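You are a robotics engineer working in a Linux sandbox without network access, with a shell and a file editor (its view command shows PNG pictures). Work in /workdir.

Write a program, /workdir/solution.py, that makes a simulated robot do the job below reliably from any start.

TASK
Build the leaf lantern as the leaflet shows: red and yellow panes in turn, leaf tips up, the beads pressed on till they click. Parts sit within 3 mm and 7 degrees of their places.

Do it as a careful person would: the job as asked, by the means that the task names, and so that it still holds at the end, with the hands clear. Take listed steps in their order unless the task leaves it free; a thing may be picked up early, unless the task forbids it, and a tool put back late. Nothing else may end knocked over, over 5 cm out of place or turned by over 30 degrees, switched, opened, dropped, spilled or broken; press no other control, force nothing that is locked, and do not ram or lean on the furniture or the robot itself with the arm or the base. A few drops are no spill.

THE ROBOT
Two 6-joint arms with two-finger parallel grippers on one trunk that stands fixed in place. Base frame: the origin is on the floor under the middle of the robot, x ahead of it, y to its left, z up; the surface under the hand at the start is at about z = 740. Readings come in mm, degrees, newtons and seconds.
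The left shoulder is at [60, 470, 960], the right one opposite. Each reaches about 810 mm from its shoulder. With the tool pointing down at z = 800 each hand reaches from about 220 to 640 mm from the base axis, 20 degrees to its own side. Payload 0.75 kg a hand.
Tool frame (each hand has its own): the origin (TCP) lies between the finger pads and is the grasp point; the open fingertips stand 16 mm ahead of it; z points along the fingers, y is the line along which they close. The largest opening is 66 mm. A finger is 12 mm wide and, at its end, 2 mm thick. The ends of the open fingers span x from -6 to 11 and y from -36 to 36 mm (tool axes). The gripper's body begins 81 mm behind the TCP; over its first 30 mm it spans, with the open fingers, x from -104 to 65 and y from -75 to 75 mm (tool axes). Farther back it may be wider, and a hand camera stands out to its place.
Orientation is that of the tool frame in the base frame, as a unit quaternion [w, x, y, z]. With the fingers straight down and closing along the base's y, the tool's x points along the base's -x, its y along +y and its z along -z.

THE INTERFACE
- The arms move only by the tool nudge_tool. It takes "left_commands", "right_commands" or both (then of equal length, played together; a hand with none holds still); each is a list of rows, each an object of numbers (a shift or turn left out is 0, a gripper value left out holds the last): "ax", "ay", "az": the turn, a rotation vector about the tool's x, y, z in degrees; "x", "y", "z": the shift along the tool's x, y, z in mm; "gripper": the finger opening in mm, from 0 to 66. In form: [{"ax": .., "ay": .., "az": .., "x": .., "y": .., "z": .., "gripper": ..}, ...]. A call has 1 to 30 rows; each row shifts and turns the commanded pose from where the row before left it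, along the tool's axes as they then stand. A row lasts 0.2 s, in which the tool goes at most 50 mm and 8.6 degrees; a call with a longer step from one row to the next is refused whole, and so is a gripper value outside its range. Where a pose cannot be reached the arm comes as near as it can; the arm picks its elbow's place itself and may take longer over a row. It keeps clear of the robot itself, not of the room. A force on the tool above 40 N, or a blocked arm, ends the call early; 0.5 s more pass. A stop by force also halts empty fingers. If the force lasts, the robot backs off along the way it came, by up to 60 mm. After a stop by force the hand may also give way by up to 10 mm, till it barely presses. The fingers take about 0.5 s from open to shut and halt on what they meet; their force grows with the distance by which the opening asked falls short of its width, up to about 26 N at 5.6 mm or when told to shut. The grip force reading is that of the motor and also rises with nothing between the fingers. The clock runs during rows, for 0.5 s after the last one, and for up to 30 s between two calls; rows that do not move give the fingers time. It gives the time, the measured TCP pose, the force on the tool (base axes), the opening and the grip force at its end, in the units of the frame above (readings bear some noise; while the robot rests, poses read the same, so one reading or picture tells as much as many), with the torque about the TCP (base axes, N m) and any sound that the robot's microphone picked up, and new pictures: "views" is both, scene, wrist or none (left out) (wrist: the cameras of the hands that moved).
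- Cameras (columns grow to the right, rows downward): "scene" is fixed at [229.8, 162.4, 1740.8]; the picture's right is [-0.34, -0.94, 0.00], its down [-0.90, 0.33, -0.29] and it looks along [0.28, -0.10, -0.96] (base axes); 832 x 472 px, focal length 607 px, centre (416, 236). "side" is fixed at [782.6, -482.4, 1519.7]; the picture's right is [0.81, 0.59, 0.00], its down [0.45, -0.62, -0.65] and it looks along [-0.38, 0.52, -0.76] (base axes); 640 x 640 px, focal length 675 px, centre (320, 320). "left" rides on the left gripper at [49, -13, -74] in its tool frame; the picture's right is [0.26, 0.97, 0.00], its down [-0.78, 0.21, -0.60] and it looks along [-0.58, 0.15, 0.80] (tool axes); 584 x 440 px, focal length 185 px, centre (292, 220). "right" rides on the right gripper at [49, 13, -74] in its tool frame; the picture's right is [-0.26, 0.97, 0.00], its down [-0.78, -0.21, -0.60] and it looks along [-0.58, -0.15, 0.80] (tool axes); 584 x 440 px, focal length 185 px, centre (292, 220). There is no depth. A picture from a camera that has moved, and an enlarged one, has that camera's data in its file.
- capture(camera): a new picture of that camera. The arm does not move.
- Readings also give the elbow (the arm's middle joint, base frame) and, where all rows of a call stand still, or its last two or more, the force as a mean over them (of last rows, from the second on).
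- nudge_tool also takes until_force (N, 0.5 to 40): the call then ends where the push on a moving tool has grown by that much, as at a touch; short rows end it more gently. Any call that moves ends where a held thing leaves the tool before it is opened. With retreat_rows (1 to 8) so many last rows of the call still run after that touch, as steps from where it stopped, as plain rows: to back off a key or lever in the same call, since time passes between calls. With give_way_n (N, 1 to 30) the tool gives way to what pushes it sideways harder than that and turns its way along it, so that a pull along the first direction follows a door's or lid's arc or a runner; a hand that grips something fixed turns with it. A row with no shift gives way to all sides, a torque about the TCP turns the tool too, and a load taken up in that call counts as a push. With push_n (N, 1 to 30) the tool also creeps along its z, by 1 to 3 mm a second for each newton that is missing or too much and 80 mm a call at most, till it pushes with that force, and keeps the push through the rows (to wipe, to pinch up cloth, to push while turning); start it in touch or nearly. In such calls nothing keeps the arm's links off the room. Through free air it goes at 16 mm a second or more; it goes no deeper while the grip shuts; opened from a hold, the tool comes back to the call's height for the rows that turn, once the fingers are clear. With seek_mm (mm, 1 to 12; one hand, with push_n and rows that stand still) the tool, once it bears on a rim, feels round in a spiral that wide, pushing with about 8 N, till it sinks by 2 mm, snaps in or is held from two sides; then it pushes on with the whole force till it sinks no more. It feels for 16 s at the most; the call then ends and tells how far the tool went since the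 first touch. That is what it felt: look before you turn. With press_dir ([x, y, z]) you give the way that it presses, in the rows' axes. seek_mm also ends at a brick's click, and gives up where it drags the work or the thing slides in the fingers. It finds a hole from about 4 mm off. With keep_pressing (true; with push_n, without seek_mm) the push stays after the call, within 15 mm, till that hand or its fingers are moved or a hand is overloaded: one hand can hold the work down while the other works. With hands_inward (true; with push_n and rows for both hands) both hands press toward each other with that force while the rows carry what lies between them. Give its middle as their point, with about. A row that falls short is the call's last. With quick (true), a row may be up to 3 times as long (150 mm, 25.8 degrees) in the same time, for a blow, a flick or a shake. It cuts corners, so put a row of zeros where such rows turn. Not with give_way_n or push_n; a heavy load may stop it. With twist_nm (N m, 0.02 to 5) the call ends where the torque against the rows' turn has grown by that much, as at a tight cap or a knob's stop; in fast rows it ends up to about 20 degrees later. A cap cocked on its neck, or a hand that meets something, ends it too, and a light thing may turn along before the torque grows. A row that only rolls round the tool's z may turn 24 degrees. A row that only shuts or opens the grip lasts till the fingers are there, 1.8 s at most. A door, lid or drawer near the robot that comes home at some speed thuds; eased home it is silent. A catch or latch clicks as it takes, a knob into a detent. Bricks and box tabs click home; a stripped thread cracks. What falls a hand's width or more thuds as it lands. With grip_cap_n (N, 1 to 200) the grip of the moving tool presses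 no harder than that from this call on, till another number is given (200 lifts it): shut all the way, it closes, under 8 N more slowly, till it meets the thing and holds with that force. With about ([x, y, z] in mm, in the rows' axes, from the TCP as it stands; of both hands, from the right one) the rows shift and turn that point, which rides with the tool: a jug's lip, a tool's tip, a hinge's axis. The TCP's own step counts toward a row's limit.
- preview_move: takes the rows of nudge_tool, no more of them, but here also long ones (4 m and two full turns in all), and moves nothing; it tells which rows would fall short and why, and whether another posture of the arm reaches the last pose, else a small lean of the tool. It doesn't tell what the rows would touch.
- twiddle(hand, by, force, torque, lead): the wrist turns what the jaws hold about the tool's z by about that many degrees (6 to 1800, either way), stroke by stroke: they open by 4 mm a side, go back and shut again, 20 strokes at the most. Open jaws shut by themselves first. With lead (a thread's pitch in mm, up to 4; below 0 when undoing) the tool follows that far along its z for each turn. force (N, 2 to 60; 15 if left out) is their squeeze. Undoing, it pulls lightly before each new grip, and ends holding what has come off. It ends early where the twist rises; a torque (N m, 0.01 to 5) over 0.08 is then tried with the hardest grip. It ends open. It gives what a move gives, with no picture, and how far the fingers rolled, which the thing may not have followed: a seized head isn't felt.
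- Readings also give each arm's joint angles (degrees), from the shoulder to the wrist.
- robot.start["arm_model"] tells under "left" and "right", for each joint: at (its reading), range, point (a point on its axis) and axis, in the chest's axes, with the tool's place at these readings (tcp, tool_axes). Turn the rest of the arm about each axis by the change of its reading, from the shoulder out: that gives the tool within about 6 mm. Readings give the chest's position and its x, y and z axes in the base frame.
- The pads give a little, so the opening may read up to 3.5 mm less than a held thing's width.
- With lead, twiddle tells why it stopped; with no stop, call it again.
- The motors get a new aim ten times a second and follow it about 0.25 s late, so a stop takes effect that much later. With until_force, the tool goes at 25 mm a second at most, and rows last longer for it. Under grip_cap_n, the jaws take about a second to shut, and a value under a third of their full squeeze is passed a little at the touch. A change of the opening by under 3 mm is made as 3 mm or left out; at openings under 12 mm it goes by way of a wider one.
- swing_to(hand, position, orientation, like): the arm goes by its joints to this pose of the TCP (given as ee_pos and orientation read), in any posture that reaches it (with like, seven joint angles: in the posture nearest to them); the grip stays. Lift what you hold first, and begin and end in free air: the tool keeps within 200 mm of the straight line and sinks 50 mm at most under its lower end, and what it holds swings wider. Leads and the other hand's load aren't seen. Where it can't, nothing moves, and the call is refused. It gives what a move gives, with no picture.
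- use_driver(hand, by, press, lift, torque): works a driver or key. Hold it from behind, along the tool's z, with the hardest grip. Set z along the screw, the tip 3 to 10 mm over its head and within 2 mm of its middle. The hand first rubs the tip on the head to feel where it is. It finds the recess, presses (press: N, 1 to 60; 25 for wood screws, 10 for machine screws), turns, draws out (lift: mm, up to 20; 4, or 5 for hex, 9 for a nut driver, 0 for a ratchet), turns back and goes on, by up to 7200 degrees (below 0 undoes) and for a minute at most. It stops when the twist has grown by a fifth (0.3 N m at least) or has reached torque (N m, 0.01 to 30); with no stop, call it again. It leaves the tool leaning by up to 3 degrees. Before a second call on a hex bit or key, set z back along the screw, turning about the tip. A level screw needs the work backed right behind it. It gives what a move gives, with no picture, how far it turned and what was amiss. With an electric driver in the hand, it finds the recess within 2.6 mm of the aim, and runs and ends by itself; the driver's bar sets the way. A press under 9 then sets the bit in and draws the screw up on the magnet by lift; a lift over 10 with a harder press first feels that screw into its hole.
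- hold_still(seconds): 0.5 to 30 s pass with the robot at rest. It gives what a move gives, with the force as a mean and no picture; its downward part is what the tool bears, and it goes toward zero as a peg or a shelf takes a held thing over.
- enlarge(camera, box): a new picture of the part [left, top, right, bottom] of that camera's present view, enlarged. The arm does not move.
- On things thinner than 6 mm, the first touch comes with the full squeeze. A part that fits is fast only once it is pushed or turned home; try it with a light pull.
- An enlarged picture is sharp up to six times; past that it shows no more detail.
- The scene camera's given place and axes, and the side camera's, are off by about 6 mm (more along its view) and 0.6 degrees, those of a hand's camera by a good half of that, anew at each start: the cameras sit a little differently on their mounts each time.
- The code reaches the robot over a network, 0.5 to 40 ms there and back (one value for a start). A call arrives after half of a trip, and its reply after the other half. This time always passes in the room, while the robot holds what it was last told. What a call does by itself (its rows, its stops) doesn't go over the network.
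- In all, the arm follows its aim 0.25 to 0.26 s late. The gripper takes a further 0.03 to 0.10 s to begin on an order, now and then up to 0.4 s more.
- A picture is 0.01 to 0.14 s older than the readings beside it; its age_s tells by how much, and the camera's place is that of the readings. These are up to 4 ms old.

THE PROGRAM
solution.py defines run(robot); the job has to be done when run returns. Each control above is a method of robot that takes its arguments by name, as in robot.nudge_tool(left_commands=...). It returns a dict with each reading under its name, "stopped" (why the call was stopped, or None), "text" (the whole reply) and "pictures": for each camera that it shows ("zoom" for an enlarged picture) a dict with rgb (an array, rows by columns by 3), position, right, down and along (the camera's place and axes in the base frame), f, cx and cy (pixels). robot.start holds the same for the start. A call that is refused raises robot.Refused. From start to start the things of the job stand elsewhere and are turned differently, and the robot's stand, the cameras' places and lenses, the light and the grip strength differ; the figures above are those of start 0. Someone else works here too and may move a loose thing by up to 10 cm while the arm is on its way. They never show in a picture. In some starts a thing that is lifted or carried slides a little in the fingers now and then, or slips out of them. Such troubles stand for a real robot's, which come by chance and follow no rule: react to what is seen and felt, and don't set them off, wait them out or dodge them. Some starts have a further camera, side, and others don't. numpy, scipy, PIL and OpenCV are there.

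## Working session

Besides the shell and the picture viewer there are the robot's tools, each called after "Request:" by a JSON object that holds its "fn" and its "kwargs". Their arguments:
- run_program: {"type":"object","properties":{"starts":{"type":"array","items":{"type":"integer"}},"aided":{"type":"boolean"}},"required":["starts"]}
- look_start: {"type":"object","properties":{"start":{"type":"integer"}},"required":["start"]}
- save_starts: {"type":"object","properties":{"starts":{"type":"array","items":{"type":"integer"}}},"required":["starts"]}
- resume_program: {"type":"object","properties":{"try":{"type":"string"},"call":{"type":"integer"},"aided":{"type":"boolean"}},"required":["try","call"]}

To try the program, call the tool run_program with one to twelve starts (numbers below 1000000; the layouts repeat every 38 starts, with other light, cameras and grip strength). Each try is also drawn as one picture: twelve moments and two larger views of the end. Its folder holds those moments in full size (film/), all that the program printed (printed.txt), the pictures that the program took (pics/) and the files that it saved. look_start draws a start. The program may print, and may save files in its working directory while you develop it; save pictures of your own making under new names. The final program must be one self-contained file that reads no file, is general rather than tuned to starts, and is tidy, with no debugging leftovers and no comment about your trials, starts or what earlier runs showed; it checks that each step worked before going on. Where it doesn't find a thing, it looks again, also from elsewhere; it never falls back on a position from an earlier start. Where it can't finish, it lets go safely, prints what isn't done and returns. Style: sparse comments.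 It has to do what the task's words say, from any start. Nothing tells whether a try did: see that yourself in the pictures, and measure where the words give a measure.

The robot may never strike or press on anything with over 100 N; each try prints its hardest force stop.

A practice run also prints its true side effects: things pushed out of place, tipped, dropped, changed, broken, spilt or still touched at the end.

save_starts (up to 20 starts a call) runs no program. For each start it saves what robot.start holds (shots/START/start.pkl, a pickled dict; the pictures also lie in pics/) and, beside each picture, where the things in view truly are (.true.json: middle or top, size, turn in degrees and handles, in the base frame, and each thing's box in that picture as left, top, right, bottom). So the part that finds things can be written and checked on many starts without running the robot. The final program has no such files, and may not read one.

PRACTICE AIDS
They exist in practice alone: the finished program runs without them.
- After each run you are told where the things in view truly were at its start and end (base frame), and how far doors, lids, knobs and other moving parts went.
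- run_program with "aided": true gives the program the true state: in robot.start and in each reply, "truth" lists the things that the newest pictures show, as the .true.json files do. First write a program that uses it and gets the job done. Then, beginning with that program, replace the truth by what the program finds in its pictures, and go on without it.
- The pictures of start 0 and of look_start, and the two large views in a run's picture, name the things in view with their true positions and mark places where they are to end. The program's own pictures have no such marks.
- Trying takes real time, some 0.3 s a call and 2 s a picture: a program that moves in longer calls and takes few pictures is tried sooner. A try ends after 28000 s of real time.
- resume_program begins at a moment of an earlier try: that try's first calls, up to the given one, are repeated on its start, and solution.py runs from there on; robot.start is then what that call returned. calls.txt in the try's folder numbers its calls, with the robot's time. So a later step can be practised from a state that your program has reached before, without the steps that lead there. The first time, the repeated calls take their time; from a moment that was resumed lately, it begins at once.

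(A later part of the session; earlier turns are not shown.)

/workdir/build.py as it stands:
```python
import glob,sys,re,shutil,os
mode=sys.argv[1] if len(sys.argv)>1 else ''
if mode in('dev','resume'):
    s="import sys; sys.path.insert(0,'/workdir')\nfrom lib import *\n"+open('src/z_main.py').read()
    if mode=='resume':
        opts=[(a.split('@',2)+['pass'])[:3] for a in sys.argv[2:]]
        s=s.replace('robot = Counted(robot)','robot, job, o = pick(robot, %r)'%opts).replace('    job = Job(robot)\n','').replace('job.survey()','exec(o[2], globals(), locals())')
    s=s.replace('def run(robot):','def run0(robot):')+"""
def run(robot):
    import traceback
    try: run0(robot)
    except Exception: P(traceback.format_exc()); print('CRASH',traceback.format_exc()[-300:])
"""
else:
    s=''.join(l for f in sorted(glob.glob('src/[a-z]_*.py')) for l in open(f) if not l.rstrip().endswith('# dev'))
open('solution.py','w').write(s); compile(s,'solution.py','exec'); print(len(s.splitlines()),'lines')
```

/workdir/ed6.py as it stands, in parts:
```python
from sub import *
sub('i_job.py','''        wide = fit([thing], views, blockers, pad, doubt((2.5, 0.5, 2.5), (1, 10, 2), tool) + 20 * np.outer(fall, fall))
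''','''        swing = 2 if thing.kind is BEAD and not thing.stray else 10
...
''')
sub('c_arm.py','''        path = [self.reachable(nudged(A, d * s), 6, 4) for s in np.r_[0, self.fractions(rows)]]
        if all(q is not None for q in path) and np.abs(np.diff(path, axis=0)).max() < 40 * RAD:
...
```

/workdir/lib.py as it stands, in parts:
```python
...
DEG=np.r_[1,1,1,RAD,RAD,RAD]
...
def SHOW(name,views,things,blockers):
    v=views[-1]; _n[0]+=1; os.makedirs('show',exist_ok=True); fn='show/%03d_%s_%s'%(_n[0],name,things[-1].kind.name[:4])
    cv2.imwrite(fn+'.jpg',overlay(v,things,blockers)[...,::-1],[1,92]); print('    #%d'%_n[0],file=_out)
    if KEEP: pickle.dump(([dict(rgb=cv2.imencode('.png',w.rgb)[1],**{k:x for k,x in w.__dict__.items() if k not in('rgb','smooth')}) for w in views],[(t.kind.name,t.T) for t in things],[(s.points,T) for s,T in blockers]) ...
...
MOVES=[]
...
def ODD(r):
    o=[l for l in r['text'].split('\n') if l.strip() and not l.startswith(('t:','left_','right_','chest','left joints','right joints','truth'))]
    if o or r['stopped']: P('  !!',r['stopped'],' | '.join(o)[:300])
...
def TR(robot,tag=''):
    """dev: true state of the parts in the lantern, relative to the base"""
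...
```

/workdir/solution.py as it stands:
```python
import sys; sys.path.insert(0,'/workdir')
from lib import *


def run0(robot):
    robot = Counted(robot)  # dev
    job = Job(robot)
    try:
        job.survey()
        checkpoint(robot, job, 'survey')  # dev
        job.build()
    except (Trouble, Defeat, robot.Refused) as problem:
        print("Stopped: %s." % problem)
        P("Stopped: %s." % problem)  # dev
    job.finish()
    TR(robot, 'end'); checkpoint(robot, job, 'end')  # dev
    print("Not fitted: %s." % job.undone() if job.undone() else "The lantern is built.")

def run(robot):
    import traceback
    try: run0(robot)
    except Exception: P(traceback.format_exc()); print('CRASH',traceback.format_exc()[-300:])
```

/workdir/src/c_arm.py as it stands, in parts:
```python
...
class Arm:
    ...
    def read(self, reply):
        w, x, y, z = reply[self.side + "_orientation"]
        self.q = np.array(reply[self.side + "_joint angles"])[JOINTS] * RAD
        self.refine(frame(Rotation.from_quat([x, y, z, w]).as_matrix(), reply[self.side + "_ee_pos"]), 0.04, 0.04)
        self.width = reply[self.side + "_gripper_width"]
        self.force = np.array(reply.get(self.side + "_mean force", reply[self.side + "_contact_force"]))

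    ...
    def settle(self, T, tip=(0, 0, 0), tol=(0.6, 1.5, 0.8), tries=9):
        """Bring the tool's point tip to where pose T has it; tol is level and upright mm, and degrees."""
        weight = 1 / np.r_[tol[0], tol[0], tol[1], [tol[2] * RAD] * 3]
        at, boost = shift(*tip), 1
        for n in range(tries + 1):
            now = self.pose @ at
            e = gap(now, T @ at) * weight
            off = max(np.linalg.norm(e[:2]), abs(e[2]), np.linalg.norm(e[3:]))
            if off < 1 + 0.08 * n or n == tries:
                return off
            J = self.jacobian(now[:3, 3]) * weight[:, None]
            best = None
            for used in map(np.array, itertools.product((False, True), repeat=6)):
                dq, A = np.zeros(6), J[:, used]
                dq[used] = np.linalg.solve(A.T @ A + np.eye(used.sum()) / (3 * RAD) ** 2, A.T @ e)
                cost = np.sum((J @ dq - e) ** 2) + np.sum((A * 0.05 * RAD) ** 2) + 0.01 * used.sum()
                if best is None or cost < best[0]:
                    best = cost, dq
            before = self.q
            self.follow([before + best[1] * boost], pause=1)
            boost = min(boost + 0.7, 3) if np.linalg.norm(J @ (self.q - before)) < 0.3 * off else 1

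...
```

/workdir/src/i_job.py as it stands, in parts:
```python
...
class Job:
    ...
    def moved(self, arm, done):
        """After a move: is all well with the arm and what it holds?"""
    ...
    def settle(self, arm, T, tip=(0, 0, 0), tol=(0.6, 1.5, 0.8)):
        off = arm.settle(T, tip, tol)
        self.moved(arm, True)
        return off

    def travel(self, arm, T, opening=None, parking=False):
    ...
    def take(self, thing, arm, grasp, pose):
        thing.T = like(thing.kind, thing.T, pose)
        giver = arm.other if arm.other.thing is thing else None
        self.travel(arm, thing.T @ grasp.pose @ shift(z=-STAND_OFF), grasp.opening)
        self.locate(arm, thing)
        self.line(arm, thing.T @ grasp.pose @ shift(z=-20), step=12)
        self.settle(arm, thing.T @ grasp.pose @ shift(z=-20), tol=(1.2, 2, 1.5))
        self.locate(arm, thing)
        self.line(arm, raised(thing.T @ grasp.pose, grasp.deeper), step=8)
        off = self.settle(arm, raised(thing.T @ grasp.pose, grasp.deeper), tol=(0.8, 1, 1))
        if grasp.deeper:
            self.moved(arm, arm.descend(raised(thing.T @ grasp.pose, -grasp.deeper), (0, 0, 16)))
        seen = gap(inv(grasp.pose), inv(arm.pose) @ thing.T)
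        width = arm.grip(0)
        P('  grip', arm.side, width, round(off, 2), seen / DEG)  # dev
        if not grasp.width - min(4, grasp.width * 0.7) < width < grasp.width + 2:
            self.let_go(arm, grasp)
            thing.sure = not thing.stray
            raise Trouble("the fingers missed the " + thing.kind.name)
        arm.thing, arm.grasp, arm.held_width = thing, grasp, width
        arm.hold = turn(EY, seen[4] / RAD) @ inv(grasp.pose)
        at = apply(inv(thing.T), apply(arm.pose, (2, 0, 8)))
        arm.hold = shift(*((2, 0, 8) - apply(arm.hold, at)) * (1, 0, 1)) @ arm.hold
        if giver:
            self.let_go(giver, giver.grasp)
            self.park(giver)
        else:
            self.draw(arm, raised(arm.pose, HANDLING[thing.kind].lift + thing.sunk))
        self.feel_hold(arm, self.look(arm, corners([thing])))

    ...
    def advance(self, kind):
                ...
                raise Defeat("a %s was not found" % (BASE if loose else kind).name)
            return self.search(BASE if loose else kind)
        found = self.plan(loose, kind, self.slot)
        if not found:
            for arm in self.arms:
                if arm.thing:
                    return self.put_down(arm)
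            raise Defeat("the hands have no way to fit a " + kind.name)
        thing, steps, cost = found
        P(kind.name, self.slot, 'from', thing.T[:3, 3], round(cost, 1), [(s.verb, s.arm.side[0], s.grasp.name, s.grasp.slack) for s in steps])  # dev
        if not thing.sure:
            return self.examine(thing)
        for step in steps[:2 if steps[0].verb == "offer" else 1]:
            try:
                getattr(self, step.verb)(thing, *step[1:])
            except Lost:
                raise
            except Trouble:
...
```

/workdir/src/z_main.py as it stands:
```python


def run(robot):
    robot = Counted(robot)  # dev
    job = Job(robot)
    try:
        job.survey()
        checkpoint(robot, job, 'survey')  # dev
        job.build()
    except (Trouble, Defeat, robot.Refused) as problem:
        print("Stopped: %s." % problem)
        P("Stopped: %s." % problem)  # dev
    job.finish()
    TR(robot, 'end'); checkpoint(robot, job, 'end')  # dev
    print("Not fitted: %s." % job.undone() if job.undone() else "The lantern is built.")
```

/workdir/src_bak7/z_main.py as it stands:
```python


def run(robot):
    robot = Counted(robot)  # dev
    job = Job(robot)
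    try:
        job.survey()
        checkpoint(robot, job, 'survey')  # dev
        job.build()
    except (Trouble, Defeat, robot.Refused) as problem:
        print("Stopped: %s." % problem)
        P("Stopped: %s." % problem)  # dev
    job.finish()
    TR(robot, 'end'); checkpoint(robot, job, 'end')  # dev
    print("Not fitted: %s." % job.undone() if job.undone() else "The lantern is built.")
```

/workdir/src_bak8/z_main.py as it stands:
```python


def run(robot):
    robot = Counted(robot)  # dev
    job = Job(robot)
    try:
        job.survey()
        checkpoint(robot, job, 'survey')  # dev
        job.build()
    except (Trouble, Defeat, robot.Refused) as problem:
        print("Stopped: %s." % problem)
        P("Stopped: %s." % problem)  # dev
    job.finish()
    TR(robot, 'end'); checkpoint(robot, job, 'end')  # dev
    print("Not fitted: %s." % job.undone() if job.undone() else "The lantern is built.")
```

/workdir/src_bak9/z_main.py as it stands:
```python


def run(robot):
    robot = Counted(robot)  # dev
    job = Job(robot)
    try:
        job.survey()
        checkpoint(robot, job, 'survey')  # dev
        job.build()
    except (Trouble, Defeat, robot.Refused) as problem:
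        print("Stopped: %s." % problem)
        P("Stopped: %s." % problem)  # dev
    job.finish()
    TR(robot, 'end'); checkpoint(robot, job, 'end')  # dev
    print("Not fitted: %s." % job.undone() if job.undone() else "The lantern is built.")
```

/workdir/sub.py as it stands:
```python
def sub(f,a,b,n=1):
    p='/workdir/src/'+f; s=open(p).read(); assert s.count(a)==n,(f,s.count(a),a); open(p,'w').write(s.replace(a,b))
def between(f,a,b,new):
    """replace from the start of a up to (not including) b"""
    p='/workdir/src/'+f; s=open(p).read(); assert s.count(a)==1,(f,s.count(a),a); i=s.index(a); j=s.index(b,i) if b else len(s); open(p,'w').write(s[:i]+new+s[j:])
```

```bash
cd /workdir; cat src/f_bench.py
```

```text
# ---------------------------------------------------------------- the bench

# How a thing stands. Its cues are colours (None for a pane's own) at heights, each with a radius;
# good is the share of its outline that has to show.
Posture = collections.namedtuple("Posture", "foot cues yaws good")
ON_SIDE, OVER = turn(EY, -90), turn(EY, 180)
ALL_ROUND, SIXTH = range(0, 360, 30), range(0, 60, 15)
POSTURES = {
    BASE: Posture(0, [("wood", BASE_TOP, 35)], SIXTH, 0.42),
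    POST: Posture(1, [("brown", z, 3) for z in (30, 55, 80, 100)], (0, 30), 0.42),
    ROOF: Posture(0, [("brown", 17, 6), ("brown", 29, 6), ("wood", ROOF_THICK, 25)], SIXTH, 0.42),
    LIGHT: Posture(0, [("white", 17, 9)], [0], 0.58),
    PANE: Posture(0, [(None, z, 3) for z in (40, 50, 75)], range(0, 180, 30), 0.42),
    BEAD: Posture(0, [("orange", 6, 4)], [0], 0.32),
}

# For a thing that lies anyhow: points that have a colour, and points near them that haven't.
Patch = collections.namedtuple("Patch", "colour inside outside")
PATCHES = {
    POST: [Patch("brown", np.r_[block((0,), (0,), (2, 6, 96, 100)), lathe([(4, z) for z in range(16, 100, 26)], 3)],
                 np.r_[lathe([(14, z) for z in range(5, 100, 30)], 4), block((0,), (0,), (-12, -8, -4, 106, 110, 114))])],
    PANE: [Patch(None, np.r_[block((0,), (-16, 0, 16), (13, 75)), block((0,), (-11, 11), (33.5, 43)), block((0,), (0,), (40, 55))],
                 np.r_[block((0,), (-24, 24), (13, 44, 75)), block((0,), (-10, 10), (3, 24, 57, 63, 85))])],
    ROOF: [Patch("brown", lathe([(6, 14), (6, 27)], 4), np.r_[ring(19, 24), block((0,), (0,), (-4, 39))]),
           Patch("wood", np.r_[ring(62, 3, 12), ring(18, 3, 4)], ring(85, 3, 12))],
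    LIGHT: [Patch("white", lathe([(14, 4), (14, 13)]), np.r_[ring(26, 8), ring(12, -8), ring(12, 26)])],
    BEAD: [Patch("orange", lathe([(3, 5), (3, 11)], 3), np.r_[ring(13, 8), block((0,), (0,), (-5, 21))])],
}
SPINS = {ROOF: SIXTH, POST: (0, 30)}


def patch_centre(kind):
    levels = PATCHES[kind][0].inside[:, 2]
    return shift(z=(levels.min() + levels.max()) / 2)


def contrast(kind, hazes, poses):
    """How well a thing's patches of colour match, for each of these poses of their centre."""
    def placed(pts):
        return (pts - patch_centre(kind)[:3, 3]) @ poses[:, :3, :3].transpose(0, 2, 1) + poses[:, None, :3, 3]

    return np.mean([haze(placed(patch.inside)).mean(1) - haze(placed(patch.outside)).mean(1)
                    for haze, patch in zip(hazes, PATCHES[kind])], 0)


def nearest_views(views, point, most=6):
    views = [v for v in views if v.shows(v.project(point))]
    return sorted(views, key=lambda v: np.linalg.norm(v.T[:3, 3] - point) / v.f)[:most]


def groove_heading(views, post):
    """A standing post's heading, from the three notches in its top."""
    pts, total = post.T[:3, 3] + ring(6, POST_TOP, 72), np.zeros(72)
    for view in nearest_views(views, pts.mean(0), 8):
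        px, eye = view.project(pts), view.T[:3, 3]
        shown = view.shows(px) & ~hidden(eye, pts, post.solids[2:], 0.7)
        if shown.mean() > 0.6:
            tone = tones(view.colours(px[None])[0])
            odd = np.minimum(np.linalg.norm(tone - np.median(tone[shown], 0), axis=1), 0.6)
            total += shown * (odd - odd[shown].mean()) * (view.f / np.linalg.norm(eye - pts[0])) ** 2
    return np.angle(total @ np.exp(15j * RAD * np.arange(72))) / 3 / RAD - 60


def groove_roll(views, post, blockers=()):
    """How far a post is turned about its axis from its pose, by the dark grooves in its sides; and how clear they are."""
    pts, total = apply(post.T, [ring(8.2, z, 72) for z in range(18, 100, 5)]), np.zeros(72)
    for view in views:
        eye, px = view.T[:3, 3], view.project(pts)
        shown = view.shows(px) & ~hidden(eye, pts.reshape(-1, 3), blockers, 1).reshape(-1, 72)
        shown &= (unit(eye - pts) * (ring(1, 0, 72) @ post.T[:3, :3].T)).sum(-1) > 0.4
        light = tones(view.colours(px))[..., 2]
        dark = np.clip(np.minimum(np.roll(light, 5, 1), np.roll(light, -5, 1)) - light - 0.1, 0, 1)
        total += (dark * shown).mean(0)
    wave = total @ np.exp(15j * RAD * np.arange(72))
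    return wrap(np.angle(wave) / 3 / RAD - 60, 120), abs(wave)


def leaf_tip(views, pane):
    """Above 0 if a pane's leaf points along its z, going by the lobes beside the stem."""
    vote = 0
    for view in views:
        sight = unit(apply(inv(pane.T), view.T[:3, 3]) - PANE.middle)
        lobes = block((1.5 * np.sign(sight[0]),), (-10.5, 10.5), (32, 33, 34))
        px = view.project(apply(pane.T, [lobes, lobes * (1, 1, -1) + (0, 0, PANE_HIGH)]))
        redness = tones(view.colours(px))[..., :2].sum(-1)
        vote += abs(sight[0]) * np.mean((redness[0] - redness[1]) * view.shows(px).all(0))
    return vote


def hollowness(views, bead, height, outward):
    """How much darker the middle of a bead's end is than its rim, by each view that faces it, and how squarely."""
    for view in views:
        pts = apply(bead.T, np.r_[ring(1.2, height, 12), ring(4.3, height, 12)])
        facing = outward * bead.T[:3, 2] @ unit(view.T[:3, 3] - pts.mean(0))
        if facing > 0.25 and view.shows(view.project(pts)).all():
            light = tones(view.colours(view.project(pts)[None])[0])[:, 2]
            yield np.median(light[12:]) - np.median(light[:12]), facing


class Bench:
    """What is known of the mat and the things on it."""

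    def __init__(self, views, trunk):
        xs, ys = np.arange(150, 800, 3.0), np.arange(-700, 800, 3.0)
        labels, count = ndimage.label(ndimage.binary_opening(mosaic(views, "green", 0, xs, ys) > 0.5))
        if not count:
            raise Trouble("the mat was not found")
        i, j = np.nonzero(labels == np.argmax(np.bincount(labels[labels > 0])))
        self.low, self.high = np.array([xs[i.min()], ys[j.min()]]), np.array([xs[i.max()], ys[j.max()]])
        (x0, y0), (x1, y1) = self.low - 2, self.high + 2
        leaflet = np.r_[block((x1 + 10, x1 + 300), (y0, y1), (TABLE,)), block((x1 + 165, x1 + 300), (y0, y1), (270,))]
        self.fixed = trunk + [(Solid(pts), np.eye(4)) for pts in (
            block((x0, x1), (y0, y1), (-60, 0)), block((-400, 900), (-900, 900), (-200, TABLE)), leaflet,
            block((x0, x1 + 100), (y1 + 45, y1 + 700), (TABLE, 40)))]
        self.things = []

    def grounds(self, xy, unsure=0.0):
        """The levels on which a thing may stand there."""
        inside = min((xy[:2] - self.low).min(), (self.high - xy[:2]).min()) + 1
        return [z for z, possible in ((0.0, inside >= -unsure), (TABLE, inside < unsure)) if possible]

    def spread(self, shares):
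        """Two points across the mat at each of these shares of its length."""
        return [np.r_[self.low + (self.high - self.low) * (u, v), 30] for v in shares for u in (0.25, 0.75)]

    def all(self, kind, colour=None):
        return [t for t in self.things if t.kind is kind and colour in (None, t.colour)]

    def solids(self, *but):
        return [s for t in self.things if t not in but for s in t.solids]

    def refit(self, thing, views, shifts, turns, blockers=()):
        middle = shift(*thing.middle)
        found = fit([thing], views, self.solids(thing) + list(blockers), middle, doubt(shifts, turns))
        return found._replace(T=found.T @ inv(middle) @ thing.T)

    def pose_bead(self, bead, views):
        """Fit a bead that may stand either way up or lie; its hole tells its foot. Also how clear that is."""
        centred = shift(z=-BEAD_HIGH / 2)
        bead.T = self.refit(bead, views, (4, 4, 4), (0, 0, 0)).T
        middle = shift(*bead.middle)
        fits = []
        for R in [np.eye(4), OVER] + [turn(EZ, yaw) @ ON_SIDE for yaw in ALL_ROUND]:
            bead.T = middle @ R @ centred
            fits.append(self.refit(bead, views, (1, 1, 1), (9, 9, 9)))
        bead.T = max(fits, key=lambda f: f.share).T
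        votes = [outward * facing * (0.35 - min(darker, 0.7)) for height, outward in ((0, -1), (BEAD_HIGH, 1))
                 for darker, facing in hollowness(views, bead, height, outward)]
        if sum(votes) < 0:
            bead.T = bead.T @ inv(centred) @ OVER @ centred
        found = self.refit(bead, views, (1, 1, 1), (6, 6, 6))
        bead.T = found.T
        axis = found.T[:3, 2]
        steady = EZ * np.sign(axis[2]) if abs(axis[2]) > 0.98 else unit(axis * (1, 1, 0)) if abs(axis[2]) < 0.15 else axis
        middle = bead.middle
        level = min(self.grounds(middle, 8), key=lambda z: abs(z + BEAD_HIGH / 2 - middle[2]))
        if abs(level + BEAD_HIGH / 2 - middle[2]) < 2.5:
            middle[2] = level + BEAD_HIGH / 2
        bead.T = shift(*middle) @ frame(rot(np.cross(axis, steady)) @ found.T[:3, :3]) @ centred
        return found.share, abs(sum(votes))

    def find(self, views, kind, wanted, colour=None):
        """Things of a kind, not known yet, that the views show."""
        xs, ys = (np.arange(a - 80, b + 80, 2.0) for a, b in zip(self.low, self.high))
        beside = kind not in (POST, PANE)
        low, high = self.low - np.array((50, 60)) * beside, self.high + np.array((15, 45)) * beside
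        region = np.outer((xs > low[0]) & (xs < high[0]), (ys > low[1]) & (ys < high[1]))
        posture, found = POSTURES[kind], []
        score = np.prod([ndimage.gaussian_filter(mosaic(views, name or colour, z, xs, ys, self.solids()), radius / 2)
                         for name, z, radius in posture.cues], 0) ** (1 / len(posture.cues))
        size = posture.cues[0][2]
        score = (score - ndimage.gaussian_filter(score, size * 2)) * region
        for x, y in peaks(score, xs, ys, 10 + size, 0.12, 2 * wanted + 5):
            if len(found) == wanted:
                break
            tries = [Thing(kind, upright((x, y, z + posture.foot), yaw), colour)
                     for yaw in posture.yaws for z in self.grounds(np.array([x, y]), 12)]
            near = nearest_views(views, tries[0].middle)
            spread, tilt = 2 + size / 3, 1.5 * (kind is PANE)
            best = max((self.refit(t, near, (spread, spread, 0), (tilt, tilt, 10 * (len(posture.yaws) > 1))) for t in tries),
                       key=lambda f: f.share)
            thing = Thing(kind, best.T, colour)
            if kind is POST:
                thing.T = upright(thing.T[:3, 3], groove_heading(views, thing))
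                thing.T = self.refit(thing, near, (0.5, 0.5, 0), (0, 0, 7)).T
            P('   cand',kind.name,x,y,0,best.T[:3,3],round(heading(thing.T)),round(best.share,2),best.count)  # dev
            if best.share > posture.good and not any(np.linalg.norm(t.middle - thing.middle) < 13 for t in self.things):
                found.append(thing)
                self.things.append(thing)
        return found

    def hazes(self, views, thing):
        alike = [s for t in self.all(thing.kind, thing.colour) if t is not thing for s in t.solids]
        return [Haze(views, patch.colour or thing.colour, self.solids(thing), alike) for patch in PATCHES[thing.kind]]

    def pose_fallen(self, thing, views):
        """Fit a thing near its pose, either way up. Tells how much of its outline shows, and how its colours match."""
        kind, hazes, centre = thing.kind, self.hazes(views, thing), patch_centre(thing.kind)

        def refined(T, shifts, turns):
            thing.T = T
            found = self.refit(thing, views, (shifts,) * 3, (turns,) * 3)
            return found.share, contrast(kind, hazes, (found.T @ centre)[None])[0], found.T

        def over(T):
            return T @ centre @ OVER @ inv(centre)

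        ends = []
        for T in [thing.T] if kind is PANE else [T for T in (thing.T, over(thing.T)) if lean(T) < 150]:
            thing.T = max((refined(T @ turn(EZ, spin), 3, 4) for spin in SPINS.get(kind, [0])), key=lambda f: f[0])[2]
            if kind is POST:
                thing.T = thing.T @ turn(EZ, groove_roll(views, thing)[0])
            elif kind is PANE and leaf_tip(views, thing) < 0:
                thing.T = over(thing.T)
            ends.append(refined(thing.T, 1.5, 2))
        share, matched, thing.T = max(ends, key=lambda f: f[0] + f[1] / 2)
        P('   ends', np.round([e[:2] for e in ends], 2).ravel())  # dev
        return share, matched

    def fallen(self, views, kind, colour):
        """A thing of a kind, not known yet, that lies anyhow and anywhere; None if the views show none."""
        thing, zs = Thing(kind, np.eye(4), colour, stray=True), np.arange(TABLE + 1, 170, 5.0)
        xs, ys = (np.arange(a - 70, b + 70, 5.0) for a, b in zip(self.low, self.high))
        volume = ndimage.gaussian_filter(self.hazes(views, thing)[0](np.stack(np.meshgrid(xs, ys, zs, indexing="ij"), -1)), 1.2)
        volume -= ndimage.gaussian_filter(volume, 4)
        for x, y in peaks(volume.max(2), xs, ys, 25, 0.05, 10):
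            point = np.array([x, y, zs[volume[xs == x][0, ys == y].argmax()]])
            near = nearest_views(views, point)
            thing.T = seek(functools.partial(contrast, kind, self.hazes(near, thing)), point) @ inv(patch_centre(kind))
            share, matched = self.pose_fallen(thing, near)
            P('   fallen', point, thing.middle, round(lean(thing.T)), round(share, 2), round(matched, 2))  # dev
            clear = all(solid.distance(apply(inv(T), [thing.middle]))[0] > -3 for solid, T in self.solids())
            if clear and share > POSTURES[kind].good and matched > max(0.28, 0.85 - share):
                thing.origin = thing.T
                return thing

    def find_again(self, views, kind, colour):
        """Look for a lost thing both as standing and as fallen, and keep what fits better."""
        standing = self.find(views, kind, 1, colour)
        self.things = [t for t in self.things if t not in standing]
        found = [(self.refit(t, nearest_views(views, t.middle), (0.5,) * 3, (0.5,) * 3).share + 0.08 * (t in standing), t)
                 for t in standing + [self.fallen(views, kind, colour)] if t]
        P('   again', [(round(s, 2), t.middle) for s, t in found])  # dev
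        self.things += [max(found, key=lambda f: f[0])[1]] if found else []
        return bool(found)

    def add_holders(self):
        """The racks and stands under the posts and panes. The racks' sockets lie alike, and square to their row."""
        posts = self.all(POST)
        common = np.angle(sum(np.exp(3j * RAD * heading(post.T)) for post in posts)) / 3 / RAD
        for post in posts:
            to = min((p.middle - post.middle for p in posts if p is not post), key=np.linalg.norm, default=EY)
            row, own = math.degrees(math.atan2(to[1], to[0])), heading(post.T)
            own = common if abs(wrap(own - common, 120)) < 40 else own
            post.T = post.origin = upright(post.T[:3, 3], own - wrap(own - row, 30))
            self.things.append(Thing(RACK, upright(post.T[:3, 3], row)))
        self.things += [Thing(STAND, pane.T) for pane in self.all(PANE)]
```

```bash
cd /workdir; cat src/b_view.py
```

```text
# ---------------------------------------------------------------- pictures

HORIZON = 900.0


def soft(x, low, high):
    return np.clip((x - low) / (high - low), 0, 1)


def tones(rgb):
    """Logarithms of red over green, green over blue, and brightness."""
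    r, g, b = np.moveaxis(rgb.astype(np.float32) + 4, -1, 0)
    return np.stack([np.log(r / g), np.log(g / b), np.log((r + g + b) / 3)], -1)


TINTS = {
    "green": lambda r, y, v: soft(r, -.08, -.2) * soft(y, -.08, .02),
    "wood": lambda r, y, v: soft(v, .1, .45) * soft(r, -.18, -.05) * soft(r, .42, .28) * soft(y, .9, .6),
    "white": lambda r, y, v: soft(v, .2, .55) * soft(r, -.2, -.1) * soft(y + r, .24, .12),
    "brown": lambda r, y, v: soft(v, .3, -.1) * soft(r, .03, .16) * soft(r, .9, .65) * soft(y, 1, .7),
    "black": lambda r, y, v: soft(v, -.3, -.8) * soft(r, .4, .2),
    "grey": lambda r, y, v: np.maximum(TINTS["black"](r, y, v), soft(v, .7, .1) * soft(r, -.25, -.12) * soft(r + y, .4, .25)),
    "any": lambda r, y, v: 0 * v + 0.6,
    "orange": lambda r, y, v: soft(v, -.85, -.5) * soft(r, .22, .36) * soft(y, .17, .32) * soft(y, 1.7, 1.3),
    "rust": lambda r, y, v: soft(v, -2.2, -1.6) * soft(r, .22, .36) * soft(y, .12, .25) * soft(y, 1.9, 1.5),
    "red": lambda r, y, v: soft(r, .45, .7) * soft(y - r, -.1, -.3) * soft(v, -1.3, -.9),
    "yellow": lambda r, y, v: soft(y - r, .5, .9) * soft(v, -.9, -.5),
}


def is_green(rgb):
    r, g, b = cv2.split(cv2.GaussianBlur(rgb, (0, 0), 1.2).astype(np.float32) + 2)
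    return (g > 1.16 * r) & (g > 0.98 * b) & (g < 1.6 * b) & (g > 22)


class View:
    """A picture with its camera's pose T (x right, y down, z along the view)."""

    def __init__(self, pic):
        self.rgb = np.asarray(pic["rgb"])
        self.smooth = cv2.GaussianBlur(self.rgb, (0, 0), 0.7)
        self.f, self.c = float(pic["f"]), np.array([pic["cx"], pic["cy"]], float) - 0.5
        u, _, vt = np.linalg.svd(np.c_[pic["right"], pic["down"], pic["along"]])
        self.T = self.told = frame(u @ vt, pic["position"])
        self.size = np.array(self.rgb.shape[1::-1])
        self.tone, self.free = np.array([0, 0, 4.6]), True

    def balance(self, tone):
        """Take the colour cast and the exposure from the mat, if enough of it shows."""
        mat = self.smooth[::3, ::3][is_green(self.rgb)[::3, ::3]]
        self.tone = tone if len(mat) < 800 else (np.median(tones(mat), 0) - (-0.4, 0.13, 0)) * (0.6, 0.6, 1)

    def depths(self, solids, grow):
        """For each cell of 4 by 4 pixels, how far along the view these bodies are."""
        px = np.stack(np.meshgrid(np.arange(2, self.size[0], 4), np.arange(2, self.size[1], 4)), -1)
        far = apply(self.T, HORIZON * self.rays(px.reshape(-1, 2)))
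        return HORIZON * free_share(self.T[:3, 3], far, solids, grow).reshape(px.shape[:2])

    def mask(self, solids):
        """Leave out the parts of the picture that these bodies cover."""
        self.free = self.free & (self.depths(solids, 1.2) == HORIZON)

    def local(self, pts):
        return (np.asarray(pts, float) - self.T[:3, 3]) @ self.T[:3, :3]

    def project(self, pts):
        p = self.local(pts)
        return self.f * p[..., :2] / np.maximum(p[..., 2:], 1e-3) + self.c

    def rays(self, px):
        px = np.asarray(px, float)
        return np.concatenate([(px - self.c) / self.f, np.ones(px.shape[:-1] + (1,))], -1)

    def shows(self, px):
        at = np.clip(px, 3, self.size - 5)
        cell = (at // 4).astype(int)
        return (at == px).all(-1) & self.free[cell[..., 1], cell[..., 0]]

    def colours(self, px):
        px = np.clip(px, 0, self.size - 1).astype(np.float32)
        return cv2.remap(self.smooth, px[..., 0], px[..., 1], cv2.INTER_LINEAR)

    def tint(self, name, rgb):
        return TINTS[name](*np.moveaxis(tones(rgb) - self.tone.astype(np.float32), -1, 0))


def grid_ridges(view):
    """Points on the mat's printed lines: their places, directions and contrasts."""
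    mask = cv2.erode(is_green(view.rgb).astype(np.uint8), np.ones((5, 5), np.uint8))
    g = np.log(view.rgb.astype(np.float32).sum(2) + 12)
    g = cv2.GaussianBlur(g, (0, 0), 1.0)
    d1, d2, mid = np.array([-0.5, 0, 0.5]), np.array([1.0, -2, 1]), np.array([0.0, 1, 0])
    gx, gy, xx, yy, xy = (cv2.sepFilter2D(g, -1, a, b) for a, b in
                          ((d1, mid), (mid, d1), (d2, mid), (mid, d2), (d1, d1)))
    root = np.sqrt((xx - yy) ** 2 / 4 + xy ** 2)
    strong, weak = root - (xx + yy) / 2, root + (xx + yy) / 2
    v, u = np.nonzero((mask > 0) & (strong > 0.012) & (np.abs(weak) < 0.35 * strong))
    a = 0.5 * np.arctan2(2 * xy[v, u], (xx - yy)[v, u]) + math.pi / 2
    n = np.c_[np.cos(a), np.sin(a)]
    t = (gx[v, u] * n[:, 0] + gy[v, u] * n[:, 1]) / strong[v, u]
    keep = np.abs(t) < 0.55
    return (np.c_[u, v] + t[:, None] * n)[keep], a[keep] + math.pi / 2, strong[v, u][keep]


def line_planes(view, px, angle):
    """Normals of the planes through the camera and lines of the picture."""
    return unit(np.cross(view.rays(px), np.c_[np.cos(angle), np.sin(angle), np.zeros(len(px))]))


def grid_turn(view, px, angle, R):
    """The camera's orientation from long straight runs of the grid's lines."""
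    some = slice(None, None, 1 + len(px) // 500)
    at, along = px[some].copy(), angle[some].copy()
    near = cKDTree(px).query(at, min(len(px), 300))[1]
    for length, width in ((5, 1.2), (9, 0.9), (15, 0.7), (25, 0.6), (40, 0.5)):
        cos, sin = np.cos(along)[:, None], np.sin(along)[:, None]
        dx, dy = np.moveaxis(px[near] - at[:, None], -1, 0)
        s, t = dx * cos + dy * sin, dy * cos - dx * sin
        w = (np.abs(s) < length) * np.exp(-0.5 * (t / width) ** 2) * (np.abs(np.sin(angle[near] - along[:, None])) < 0.3)
        count = w.sum(1) + 1e-6
        s0, t0 = (w * s).sum(1) / count, (w * t).sum(1) / count
        spread = (w * (s - s0[:, None]) ** 2).sum(1) + 1
        slope = (w * (s - s0[:, None]) * t).sum(1) / spread
        at += (t0 - slope * s0)[:, None] * np.c_[-sin, cos]
        along += np.arctan(slope)
    planes = line_planes(view, at, along)
    for scale in (0.15, 0.1, 0.06, 0.04, 0.02, 0.015, 0.01, 0.01):
        n = planes @ R.T
        axis = (np.abs(n[:, 0]) > np.abs(n[:, 1])).astype(int)
        e, J = n[np.arange(len(n)), axis], np.cross(n, np.eye(3)[axis])
        w = spread * (count > 12) / (1 + (e / scale) ** 2) ** 2
        R = rot(np.linalg.solve((J.T * w) @ J + np.eye(3), -(J.T * w) @ e)) @ R
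    return R


def fit_grid(view, rays, strength, axis, R, p, centre, stages):
    """Fit the camera to the nearest grid lines, first round centre and then ever wider."""
    rows, R0 = np.arange(len(rays)), R
    for reach, scale in stages:
        d = rays @ R.T
        hit = d * (-p[2] / d[:, 2:])
        at = (hit + p)[rows, axis]
        e = wrap(at, 10)
        grad = np.eye(3)[axis] - np.outer(d[rows, axis] / d[:, 2], EZ)
        J = np.c_[grad, np.cross(hit, grad)]
        coarse = np.linalg.norm(grad, axis=1) * (hit @ R[:, 2]) / view.f
        w = np.minimum(strength, 0.06) / 0.06 * (coarse < 2.0) / coarse ** 2
        w *= np.exp(-0.5 * np.sum(((hit + p)[:, :2] - centre) ** 2, 1) / reach ** 2)
        w /= (1 + (e / (scale * np.maximum(coarse, 0.8))) ** 2) ** 2
        hold = np.r_[1e-3, 1e-3, 1e-3, [3 / RAD ** 2] * 3]
        H = (J.T * w) @ J + np.diag(hold)
        step = np.linalg.solve(H, -(J.T * w) @ e - hold * np.r_[0, 0, 0, rotvec(R @ R0.T)])
        p, R = p + step[:3], rot(step[3:]) @ R
    sharp = coarse < 2.0
    fits = sharp & (np.abs(e) < 0.6 * np.maximum(coarse, 0.7))
    share = min(fits[axis == k].sum() / (sharp[axis == k].sum() + 15) for k in (0, 1))
    return share, frame(R, p), np.linalg.inv(H), fits, at, coarse


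def grid_pose(view, guess, lost):
    """The camera's pose over the mat (the plane z = 0, bold lines at multiples of 50) and its covariance."""
    px, angle, strength = grid_ridges(view)
    if len(px) < 300:
        return None
    R, p = guess[:3, :3], guess[:3, 3]
    if lost:
        R = grid_turn(view, px, angle, R)
    rays, n = view.rays(px), np.abs(line_planes(view, px, angle) @ R.T)
    down = -(unit(rays) @ R.T)[:, 2]
    coarse = p[2] / np.maximum(down, 1e-3) ** 1.5 / view.f / np.linalg.norm(rays, axis=1) ** 1.5
    keep = (down > 0.2) & (coarse < 2.4) & (n[:, :2].min(1) < 0.2)
    rays, strength, coarse, axis = rays[keep], strength[keep], coarse[keep], (n[keep, 0] < n[keep, 1]).astype(int)
    if min((axis == 0).sum(), (axis == 1).sum()) < 100:
        return None

    # Seeds: patches of the mat, and the heights at which their lines fall in step with a 10 mm pitch.
    d = rays @ R.T
    spot = -d[:, :2] / d[:, 2:]
    slope = spot[np.arange(len(spot)), axis]
    heights = p[2] + (np.arange(-30, 30.1, 0.5) if lost else np.arange(-2, 2.1, 0.5))
    some = slice(None, None, 1 + len(spot) // 1500)
    waves = np.exp(2j * math.pi / 10 * np.outer(heights, slope[some]))
    seeds = []
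    for centre in spot[np.argsort(coarse)[:len(spot) * 2 // 3:len(spot) // 18]]:
        near = np.exp(-0.5 * np.sum((spot[some] - centre) ** 2, 1) * (p[2] / (35 if lost else 80)) ** 2)
        sums = np.stack([waves @ (near * (axis[some] == k)) for k in (0, 1)], 1)
        best = np.argmax(np.abs(sums).prod(1))
        at = p[:2] + wrap(-np.angle(sums[best]) * 10 / (2 * math.pi) - p[:2], 10)
        seeds.append((np.abs(sums[best]).prod(), np.r_[at, heights[best]], at + centre * heights[best]))
    stages = [(30, 1.5), (40, 1.2), (55, 1), (75, 1), (100, 1), (150, .8), (300, .6), (900, .4), (900, .4), (900, .3)]
    for _, start, centre in sorted(seeds, key=lambda s: -s[0])[:7:2]:
        share, T, cov, fits, at, coarse = fit_grid(view, rays, strength, axis, R, start, centre, stages[0 if lost else 4:])
        if share > 0.78:
            break
    else:
        return None
    for k in (0, 1):
        pitch = 10
        if lost:
            m = fits & (axis == k)
            line, level = np.round(at[m] / 10).astype(int) % 5, strength[m] * coarse[m]
            T[k, 3] -= 10 * np.argmax([np.median(level[line == i]) if (line == i).sum() > 8 else 0 for i in range(5)])
            pitch = 50
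        T[k, 3] = guess[k, 3] + wrap(T[k, 3] - guess[k, 3], pitch)
    return T, cov
```

```bash
cd /workdir; cat > lint.py <<'E'
import ast,sys,builtins,collections,re
src=open('solution.py').read(); tree=ast.parse(src)
loads=collections.Counter(); attrs_l=collections.Counter(); attrs_s=collections.Counter()
for n in ast.walk(tree):
    if isinstance(n,ast.Name) and isinstance(n.ctx,ast.Load): loads[n.id]+=1
    if isinstance(n,ast.Attribute): (attrs_l if isinstance(n.ctx,ast.Load) else attrs_s)[n.attr]+=1
strings={n.value for n in ast.walk(tree) if isinstance(n,ast.Constant) and isinstance(n.value,str)}
top=set()
for n in tree.body:
    if isinstance(n,(ast.FunctionDef,ast.ClassDef)): top.add(n.name)
    elif isinstance(n,(ast.Import,ast.ImportFrom)): top|={(a.asname or a.name) for a in n.names}
    else: top|={m.id for m in ast.walk(n) if isinstance(m,ast.Name) and isinstance(m.ctx,ast.Store)}
print('unused top:',[t for t in top if not loads[t]])
print('unused attrs:',[a for a in attrs_s if not attrs_l[a]])
for c in tree.body:
    if isinstance(c,ast.ClassDef):
        for f in c.body:
            if isinstance(f,ast.FunctionDef) and not attrs_l[f.name] and not f.name.startswith('__') and f.name not in strings: print('unused method',c.name,f.name)
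for f in ast.walk(tree):
    if isinstance(f,ast.FunctionDef):
        L={m.id for m in ast.walk(f) if isinstance(m,ast.Name) and isinstance(m.ctx,ast.Load)}
        S={m.id for m in ast.walk(f) if isinstance(m,ast.Name) and isinstance(m.ctx,ast.Store)}
        A={a.arg for a in f.args.args}
        un=[v for v in (S|A)-L if v not in('_','self')]
        if un: print('unused in',f.name,un)
allnames={m.id for m in ast.walk(tree) if isinstance(m,ast.Name) and isinstance(m.ctx,ast.Store)}|{a.arg for a in ast.walk(tree) if isinstance(a,ast.arg)}|{f.name for f in ast.walk(tree) if isinstance(f,ast.FunctionDef)}|{h.name for h in ast.walk(tree) if isinstance(h,ast.ExceptHandler)}
print('undefined:',[n for n in loads if n not in top|allnames and not hasattr(builtins,n)])
print('long lines',[(i+1,len(l)) for i,l in enumerate(src.splitlines()) if len(l)>130])
print('dev words',re.findall(r'\b(?:SHOW|TR|DEG|ODD|MOVES|checkpoint|Counted)\b',src))
E
python3 build.py; python3 lint.py
```

```text
2427 lines
unused top: []
unused attrs: []
unused in take ['off']
unused in offer ['grasp']
unused in fit ['off']
unused in advance ['cost']
undefined: []
long lines [(1198, 131), (1465, 138), (2161, 131)]
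dev words []
```

```bash
cd /workdir; python3 - <<'E'
from sub import *
sub('c_arm.py','''            if off < 1 + 0.08 * n or n == tries:
                return off
''','''            self.off = off  # dev
            if off < 1 + 0.08 * n or n == tries:
                break
''')
sub('i_job.py','''        off = arm.settle(T, tip, tol)
        self.moved(arm, True)
        return off
''','''        arm.settle(T, tip, tol)
        self.moved(arm, True)
''')
sub('i_job.py','off = self.settle(','self.settle(',2)
sub('i_job.py','round(off, 2)','round(arm.off, 2)',2)
sub('i_job.py','thing, steps, cost = found','thing, steps = found[:2]')
sub('i_job.py','round(cost, 1)','round(found[2], 1)')
E
python3 build.py; python3 lint.py; sed -n '1198p;1465p;2161p' solution.py; awk 'length>120' solution.py | wc -l; head -20 solution.py; tail -22 solution.py
```

```text
2426 lines
unused top: []
unused attrs: []
unused in offer ['grasp']
undefined: []
long lines [(1198, 131), (1465, 138), (2160, 131)]
dev words []
    PANE: [Patch(None, np.r_[block((0,), (-16, 0, 16), (13, 75)), block((0,), (-11, 11), (33.5, 43)), block((0,), (0,), (40, 55))],
    PANE: Handling(grasps([(0, 0, 76), (0, 13, 78), (0, -14, 74), (0, -16, 40), (0, -16, 20)], [90], TILTS + (-25, 72, 90), 3, 18, (2, 8))
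                break
42
import collections
import copy
import functools
import heapq
import itertools
import math

import cv2
import numpy as np
from scipy import ndimage
from scipy.linalg import block_diag
from scipy.spatial import ConvexHull, cKDTree
from scipy.spatial.transform import Rotation

cv2.setNumThreads(1)
RAD = math.pi / 180
EX, EY, EZ = np.eye(3)


# ---------------------------------------------------------------- geometry
            try:
                if arm.thing:
                    self.put_down(arm)
                if not arm.parked:
                    self.park(arm)
            except (Trouble, Defeat) as trouble:
                print("While clearing the hands, %s." % trouble)

    def undone(self):
        counts = {kind: len(self.open_slots(kind) if self.bench else SLOTS[kind]) for kind in SLOTS}
        return ", ".join("%d x %s" % (count, kind.name) for kind, count in counts.items() if count)


def run(robot):
    job = Job(robot)
    try:
        job.survey()
        job.build()
    except (Trouble, Defeat, robot.Refused) as problem:
        print("Stopped: %s." % problem)
    job.finish()
    print("Not fitted: %s." % job.undone() if job.undone() else "The lantern is built.")
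```

```bash
cd /workdir; awk 'length>120 && !/# dev$/ {print FILENAME":"FNR": "$0}' src/*.py
```

```text
src/b_view.py:24:     "grey": lambda r, y, v: np.maximum(TINTS["black"](r, y, v), soft(v, .7, .1) * soft(r, -.25, -.12) * soft(r + y, .4, .25)),
src/b_view.py:121:         w = (np.abs(s) < length) * np.exp(-0.5 * (t / width) ** 2) * (np.abs(np.sin(angle[near] - along[:, None])) < 0.3)
src/b_view.py:194:         share, T, cov, fits, at, coarse = fit_grid(view, rays, strength, axis, R, start, centre, stages[0 if lost else 4:])
src/c_arm.py:187:         self.x = np.r_[0, 0, .14, 0, -.15, -.45, .6, .5, .1, 0, .3, 0, 0, 0, .12, 0, -.05, 0, .24, 0, 0, 0, .14, 0, 0, 0, 0] * RAD
src/c_arm.py:351:         if all(q is not None for q in path + [self.reachable(B, 6, 4)]) and np.abs(np.diff(path, axis=0)).max() < 40 * RAD:
src/c_arm.py:408:         goal = q + give @ (np.linalg.solve(J @ give, aside) - force * EZ) + self.bands.lead(q, np.r_[0, 0.6, 0, 0, 0, 0])
src/c_arm.py:451:         """Learn from the mat's grid in a picture where the arm truly is. None if it isn't seen, False if it is at odds."""
src/d_shapes.py:151:             [(apply(turn(EZ, a), [(3.6, -1.85, POST_TOP), (9, -1.85, POST_TOP), (9, 1.85, POST_TOP), (3.6, 1.85, POST_TOP)]),
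src/d_shapes.py:155:             [(np.array([[x, -20, 7], [x, 20, 7], [x, 20, 81], [x, -20, 81]]), EX * np.sign(x), "black") for x in (-1.5, 1.5)],
src/d_shapes.py:206:             np.r_[block((22,), (y - 4, y + 4), (-86, -78)), block((44, 64), (y - 12, y + 12), (-91, -72)), [[57, y, -68]]])]
src/d_shapes.py:217:             sides = [S for opening in np.linspace(least, most, math.ceil((most - least) / 25) + 1) for S in self.sides(opening)]
src/f_bench.py:23:                  np.r_[lathe([(14, z) for z in range(5, 100, 30)], 4), block((0,), (0,), (-12, -8, -4, 106, 110, 114))])],
src/f_bench.py:24:     PANE: [Patch(None, np.r_[block((0,), (-16, 0, 16), (13, 75)), block((0,), (-11, 11), (33.5, 43)), block((0,), (0,), (40, 55))],
src/f_bench.py:67:     """How far a post is turned about its axis from its pose, by the dark grooves in its sides; and how clear they are."""
src/f_bench.py:156:         steady = EZ * np.sign(axis[2]) if abs(axis[2]) > 0.98 else unit(axis * (1, 1, 0)) if abs(axis[2]) < 0.15 else axis
src/f_bench.py:182:             best = max((self.refit(t, near, (spread, spread, 0), (tilt, tilt, 10 * (len(posture.yaws) > 1))) for t in tries),
src/f_bench.py:226:         volume = ndimage.gaussian_filter(self.hazes(views, thing)[0](np.stack(np.meshgrid(xs, ys, zs, indexing="ij"), -1)), 1.2)
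src/f_bench.py:243:         found = [(self.refit(t, nearest_views(views, t.middle), (0.5,) * 3, (0.5,) * 3).share + 0.08 * (t in standing), t)
src/g_plan.py:8: # The fitting: how high over its place the part meets its seat and is clear of it; the cost of letting it slide home so far.
src/g_plan.py:16:                   cost + 0.2 * i + abs(tilt) / 90, slant) for i, p in enumerate(points) for yaw in yaws for tilt in tilts]
src/g_plan.py:33:     LIGHT: Handling(grasps([(0, 0, 13)], [0], TILTS[:5], 38, 54, (3, 12)), turns(24), RECESS, RECESS + 5, {0: 0}, 15, False),
src/g_plan.py:36:     PANE: Handling(grasps([(0, 0, 76), (0, 13, 78), (0, -14, 74), (0, -16, 40), (0, -16, 20)], [90], TILTS + (-25, 72, 90), 3, 18, (2, 8))
src/g_plan.py:52: PRESSING = [poke for tilt in TILTS[:4] for poke in grasps([(0, 0, BEAD_HIGH)], [0], [tilt], 0, 0, (6 if tilt else 2, 16))]
src/g_plan.py:124:             cost += 3 * hidden((pose @ grasp.pose @ arm.cal.lens())[:3, 3], apply(pose, ring(12, 6)), obstacles.placed, 2).mean()
src/g_plan.py:143:             qs = giver.reachable(tool), taker.reachable(tool @ across), taker.reachable(tool @ across @ shift(z=-STAND_OFF))
src/g_plan.py:206:         return found and (found[0], [Step("offer", arm, options[i], found[1]), Step("take", arm.other, options[j], found[2])])
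src/h_moves.py:68:             found.append((strain(q) + tilt / 60 + far / 80 + 0.5 * arm.parked + dislike(unit(eye - point)), arm, T, q, eye))
src/i_job.py:154:         """Look in the views for what the kit lacks, for the lost kind also as fallen, and tell which kinds it still lacks."""
src/i_job.py:177:         rounds = [self.bench.spread(shares) for shares in ((0.04, 0.25), (0.5, 0.75, 0.92), (0, 0.2, 0.4), (0.6, 0.8, 1))]
src/i_job.py:198:             views.append(self.look(arm, apply(thing.T, block(*zip(kind.points.min(0) - 9, kind.points.max(0) + 9))))[-1])
src/i_job.py:218:                 if apart(thing.kind, place, thing.T) < 2.5 and (thing.kind is not PANE or thing.colour == self.colours[k]):
src/i_job.py:235:             raise Trouble("the offered part was not seen") if arm.other.thing is thing else Lost(thing, "is not where it was")
src/i_job.py:248:         wide = fit([thing], views, blockers, pad, doubt((2.5, 0.5, 2.5), (1, swing, 2), tool) + 20 * np.outer(fall, fall))
src/i_job.py:387:                 views += self.watch(watcher, np.r_[corners([thing]), apply(pose, ROUND_PIN if kind is BEAD else ROUND_GROOVES)])
src/i_job.py:415:                 seat = seating(arm, arm.held(3), kind, self.base.T @ place, Obstacles(self.bench.fixed + self.bench.solids(thing)))
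src/i_job.py:436:             self.check(thing, self.watch(watcher or arm, np.r_[corners([thing]), corners([thing]) + (0, 0, 15)], thing), seat[1])
src/i_job.py:453:         ways = [(found[0] + grasp.cost + arm.parked / 2 + 2 * self.failures["click", arm, grasp.name], arm, grasp, found[1])
src/i_job.py:454:                 for arm in self.arms for grasp in PRESSING if (found := taking(arm, grasp, BEAD, bead.T, obstacles, 15))]
src/i_job.py:546:         aboard = [t for t in things if t.middle[2] > BASE_TOP and np.hypot(*(t.middle - self.base.middle)[:2]) < BASE.radius]
src/i_job.py:551:         return min((sum(self.costs.get(pair, 10) for pair in zip(order, slots)) for order in itertools.permutations(panes)))
src/i_job.py:566:         things = {thing: self.match([t for t in loose if t is not thing], others) if kind is PANE else 0 for thing in loose}
src/i_job.py:662:                 if all(arm.reachable(T) is not None for T in poses) and room(arm, raised(tool, 5), obstacles, grasp.opening) > 4:
```

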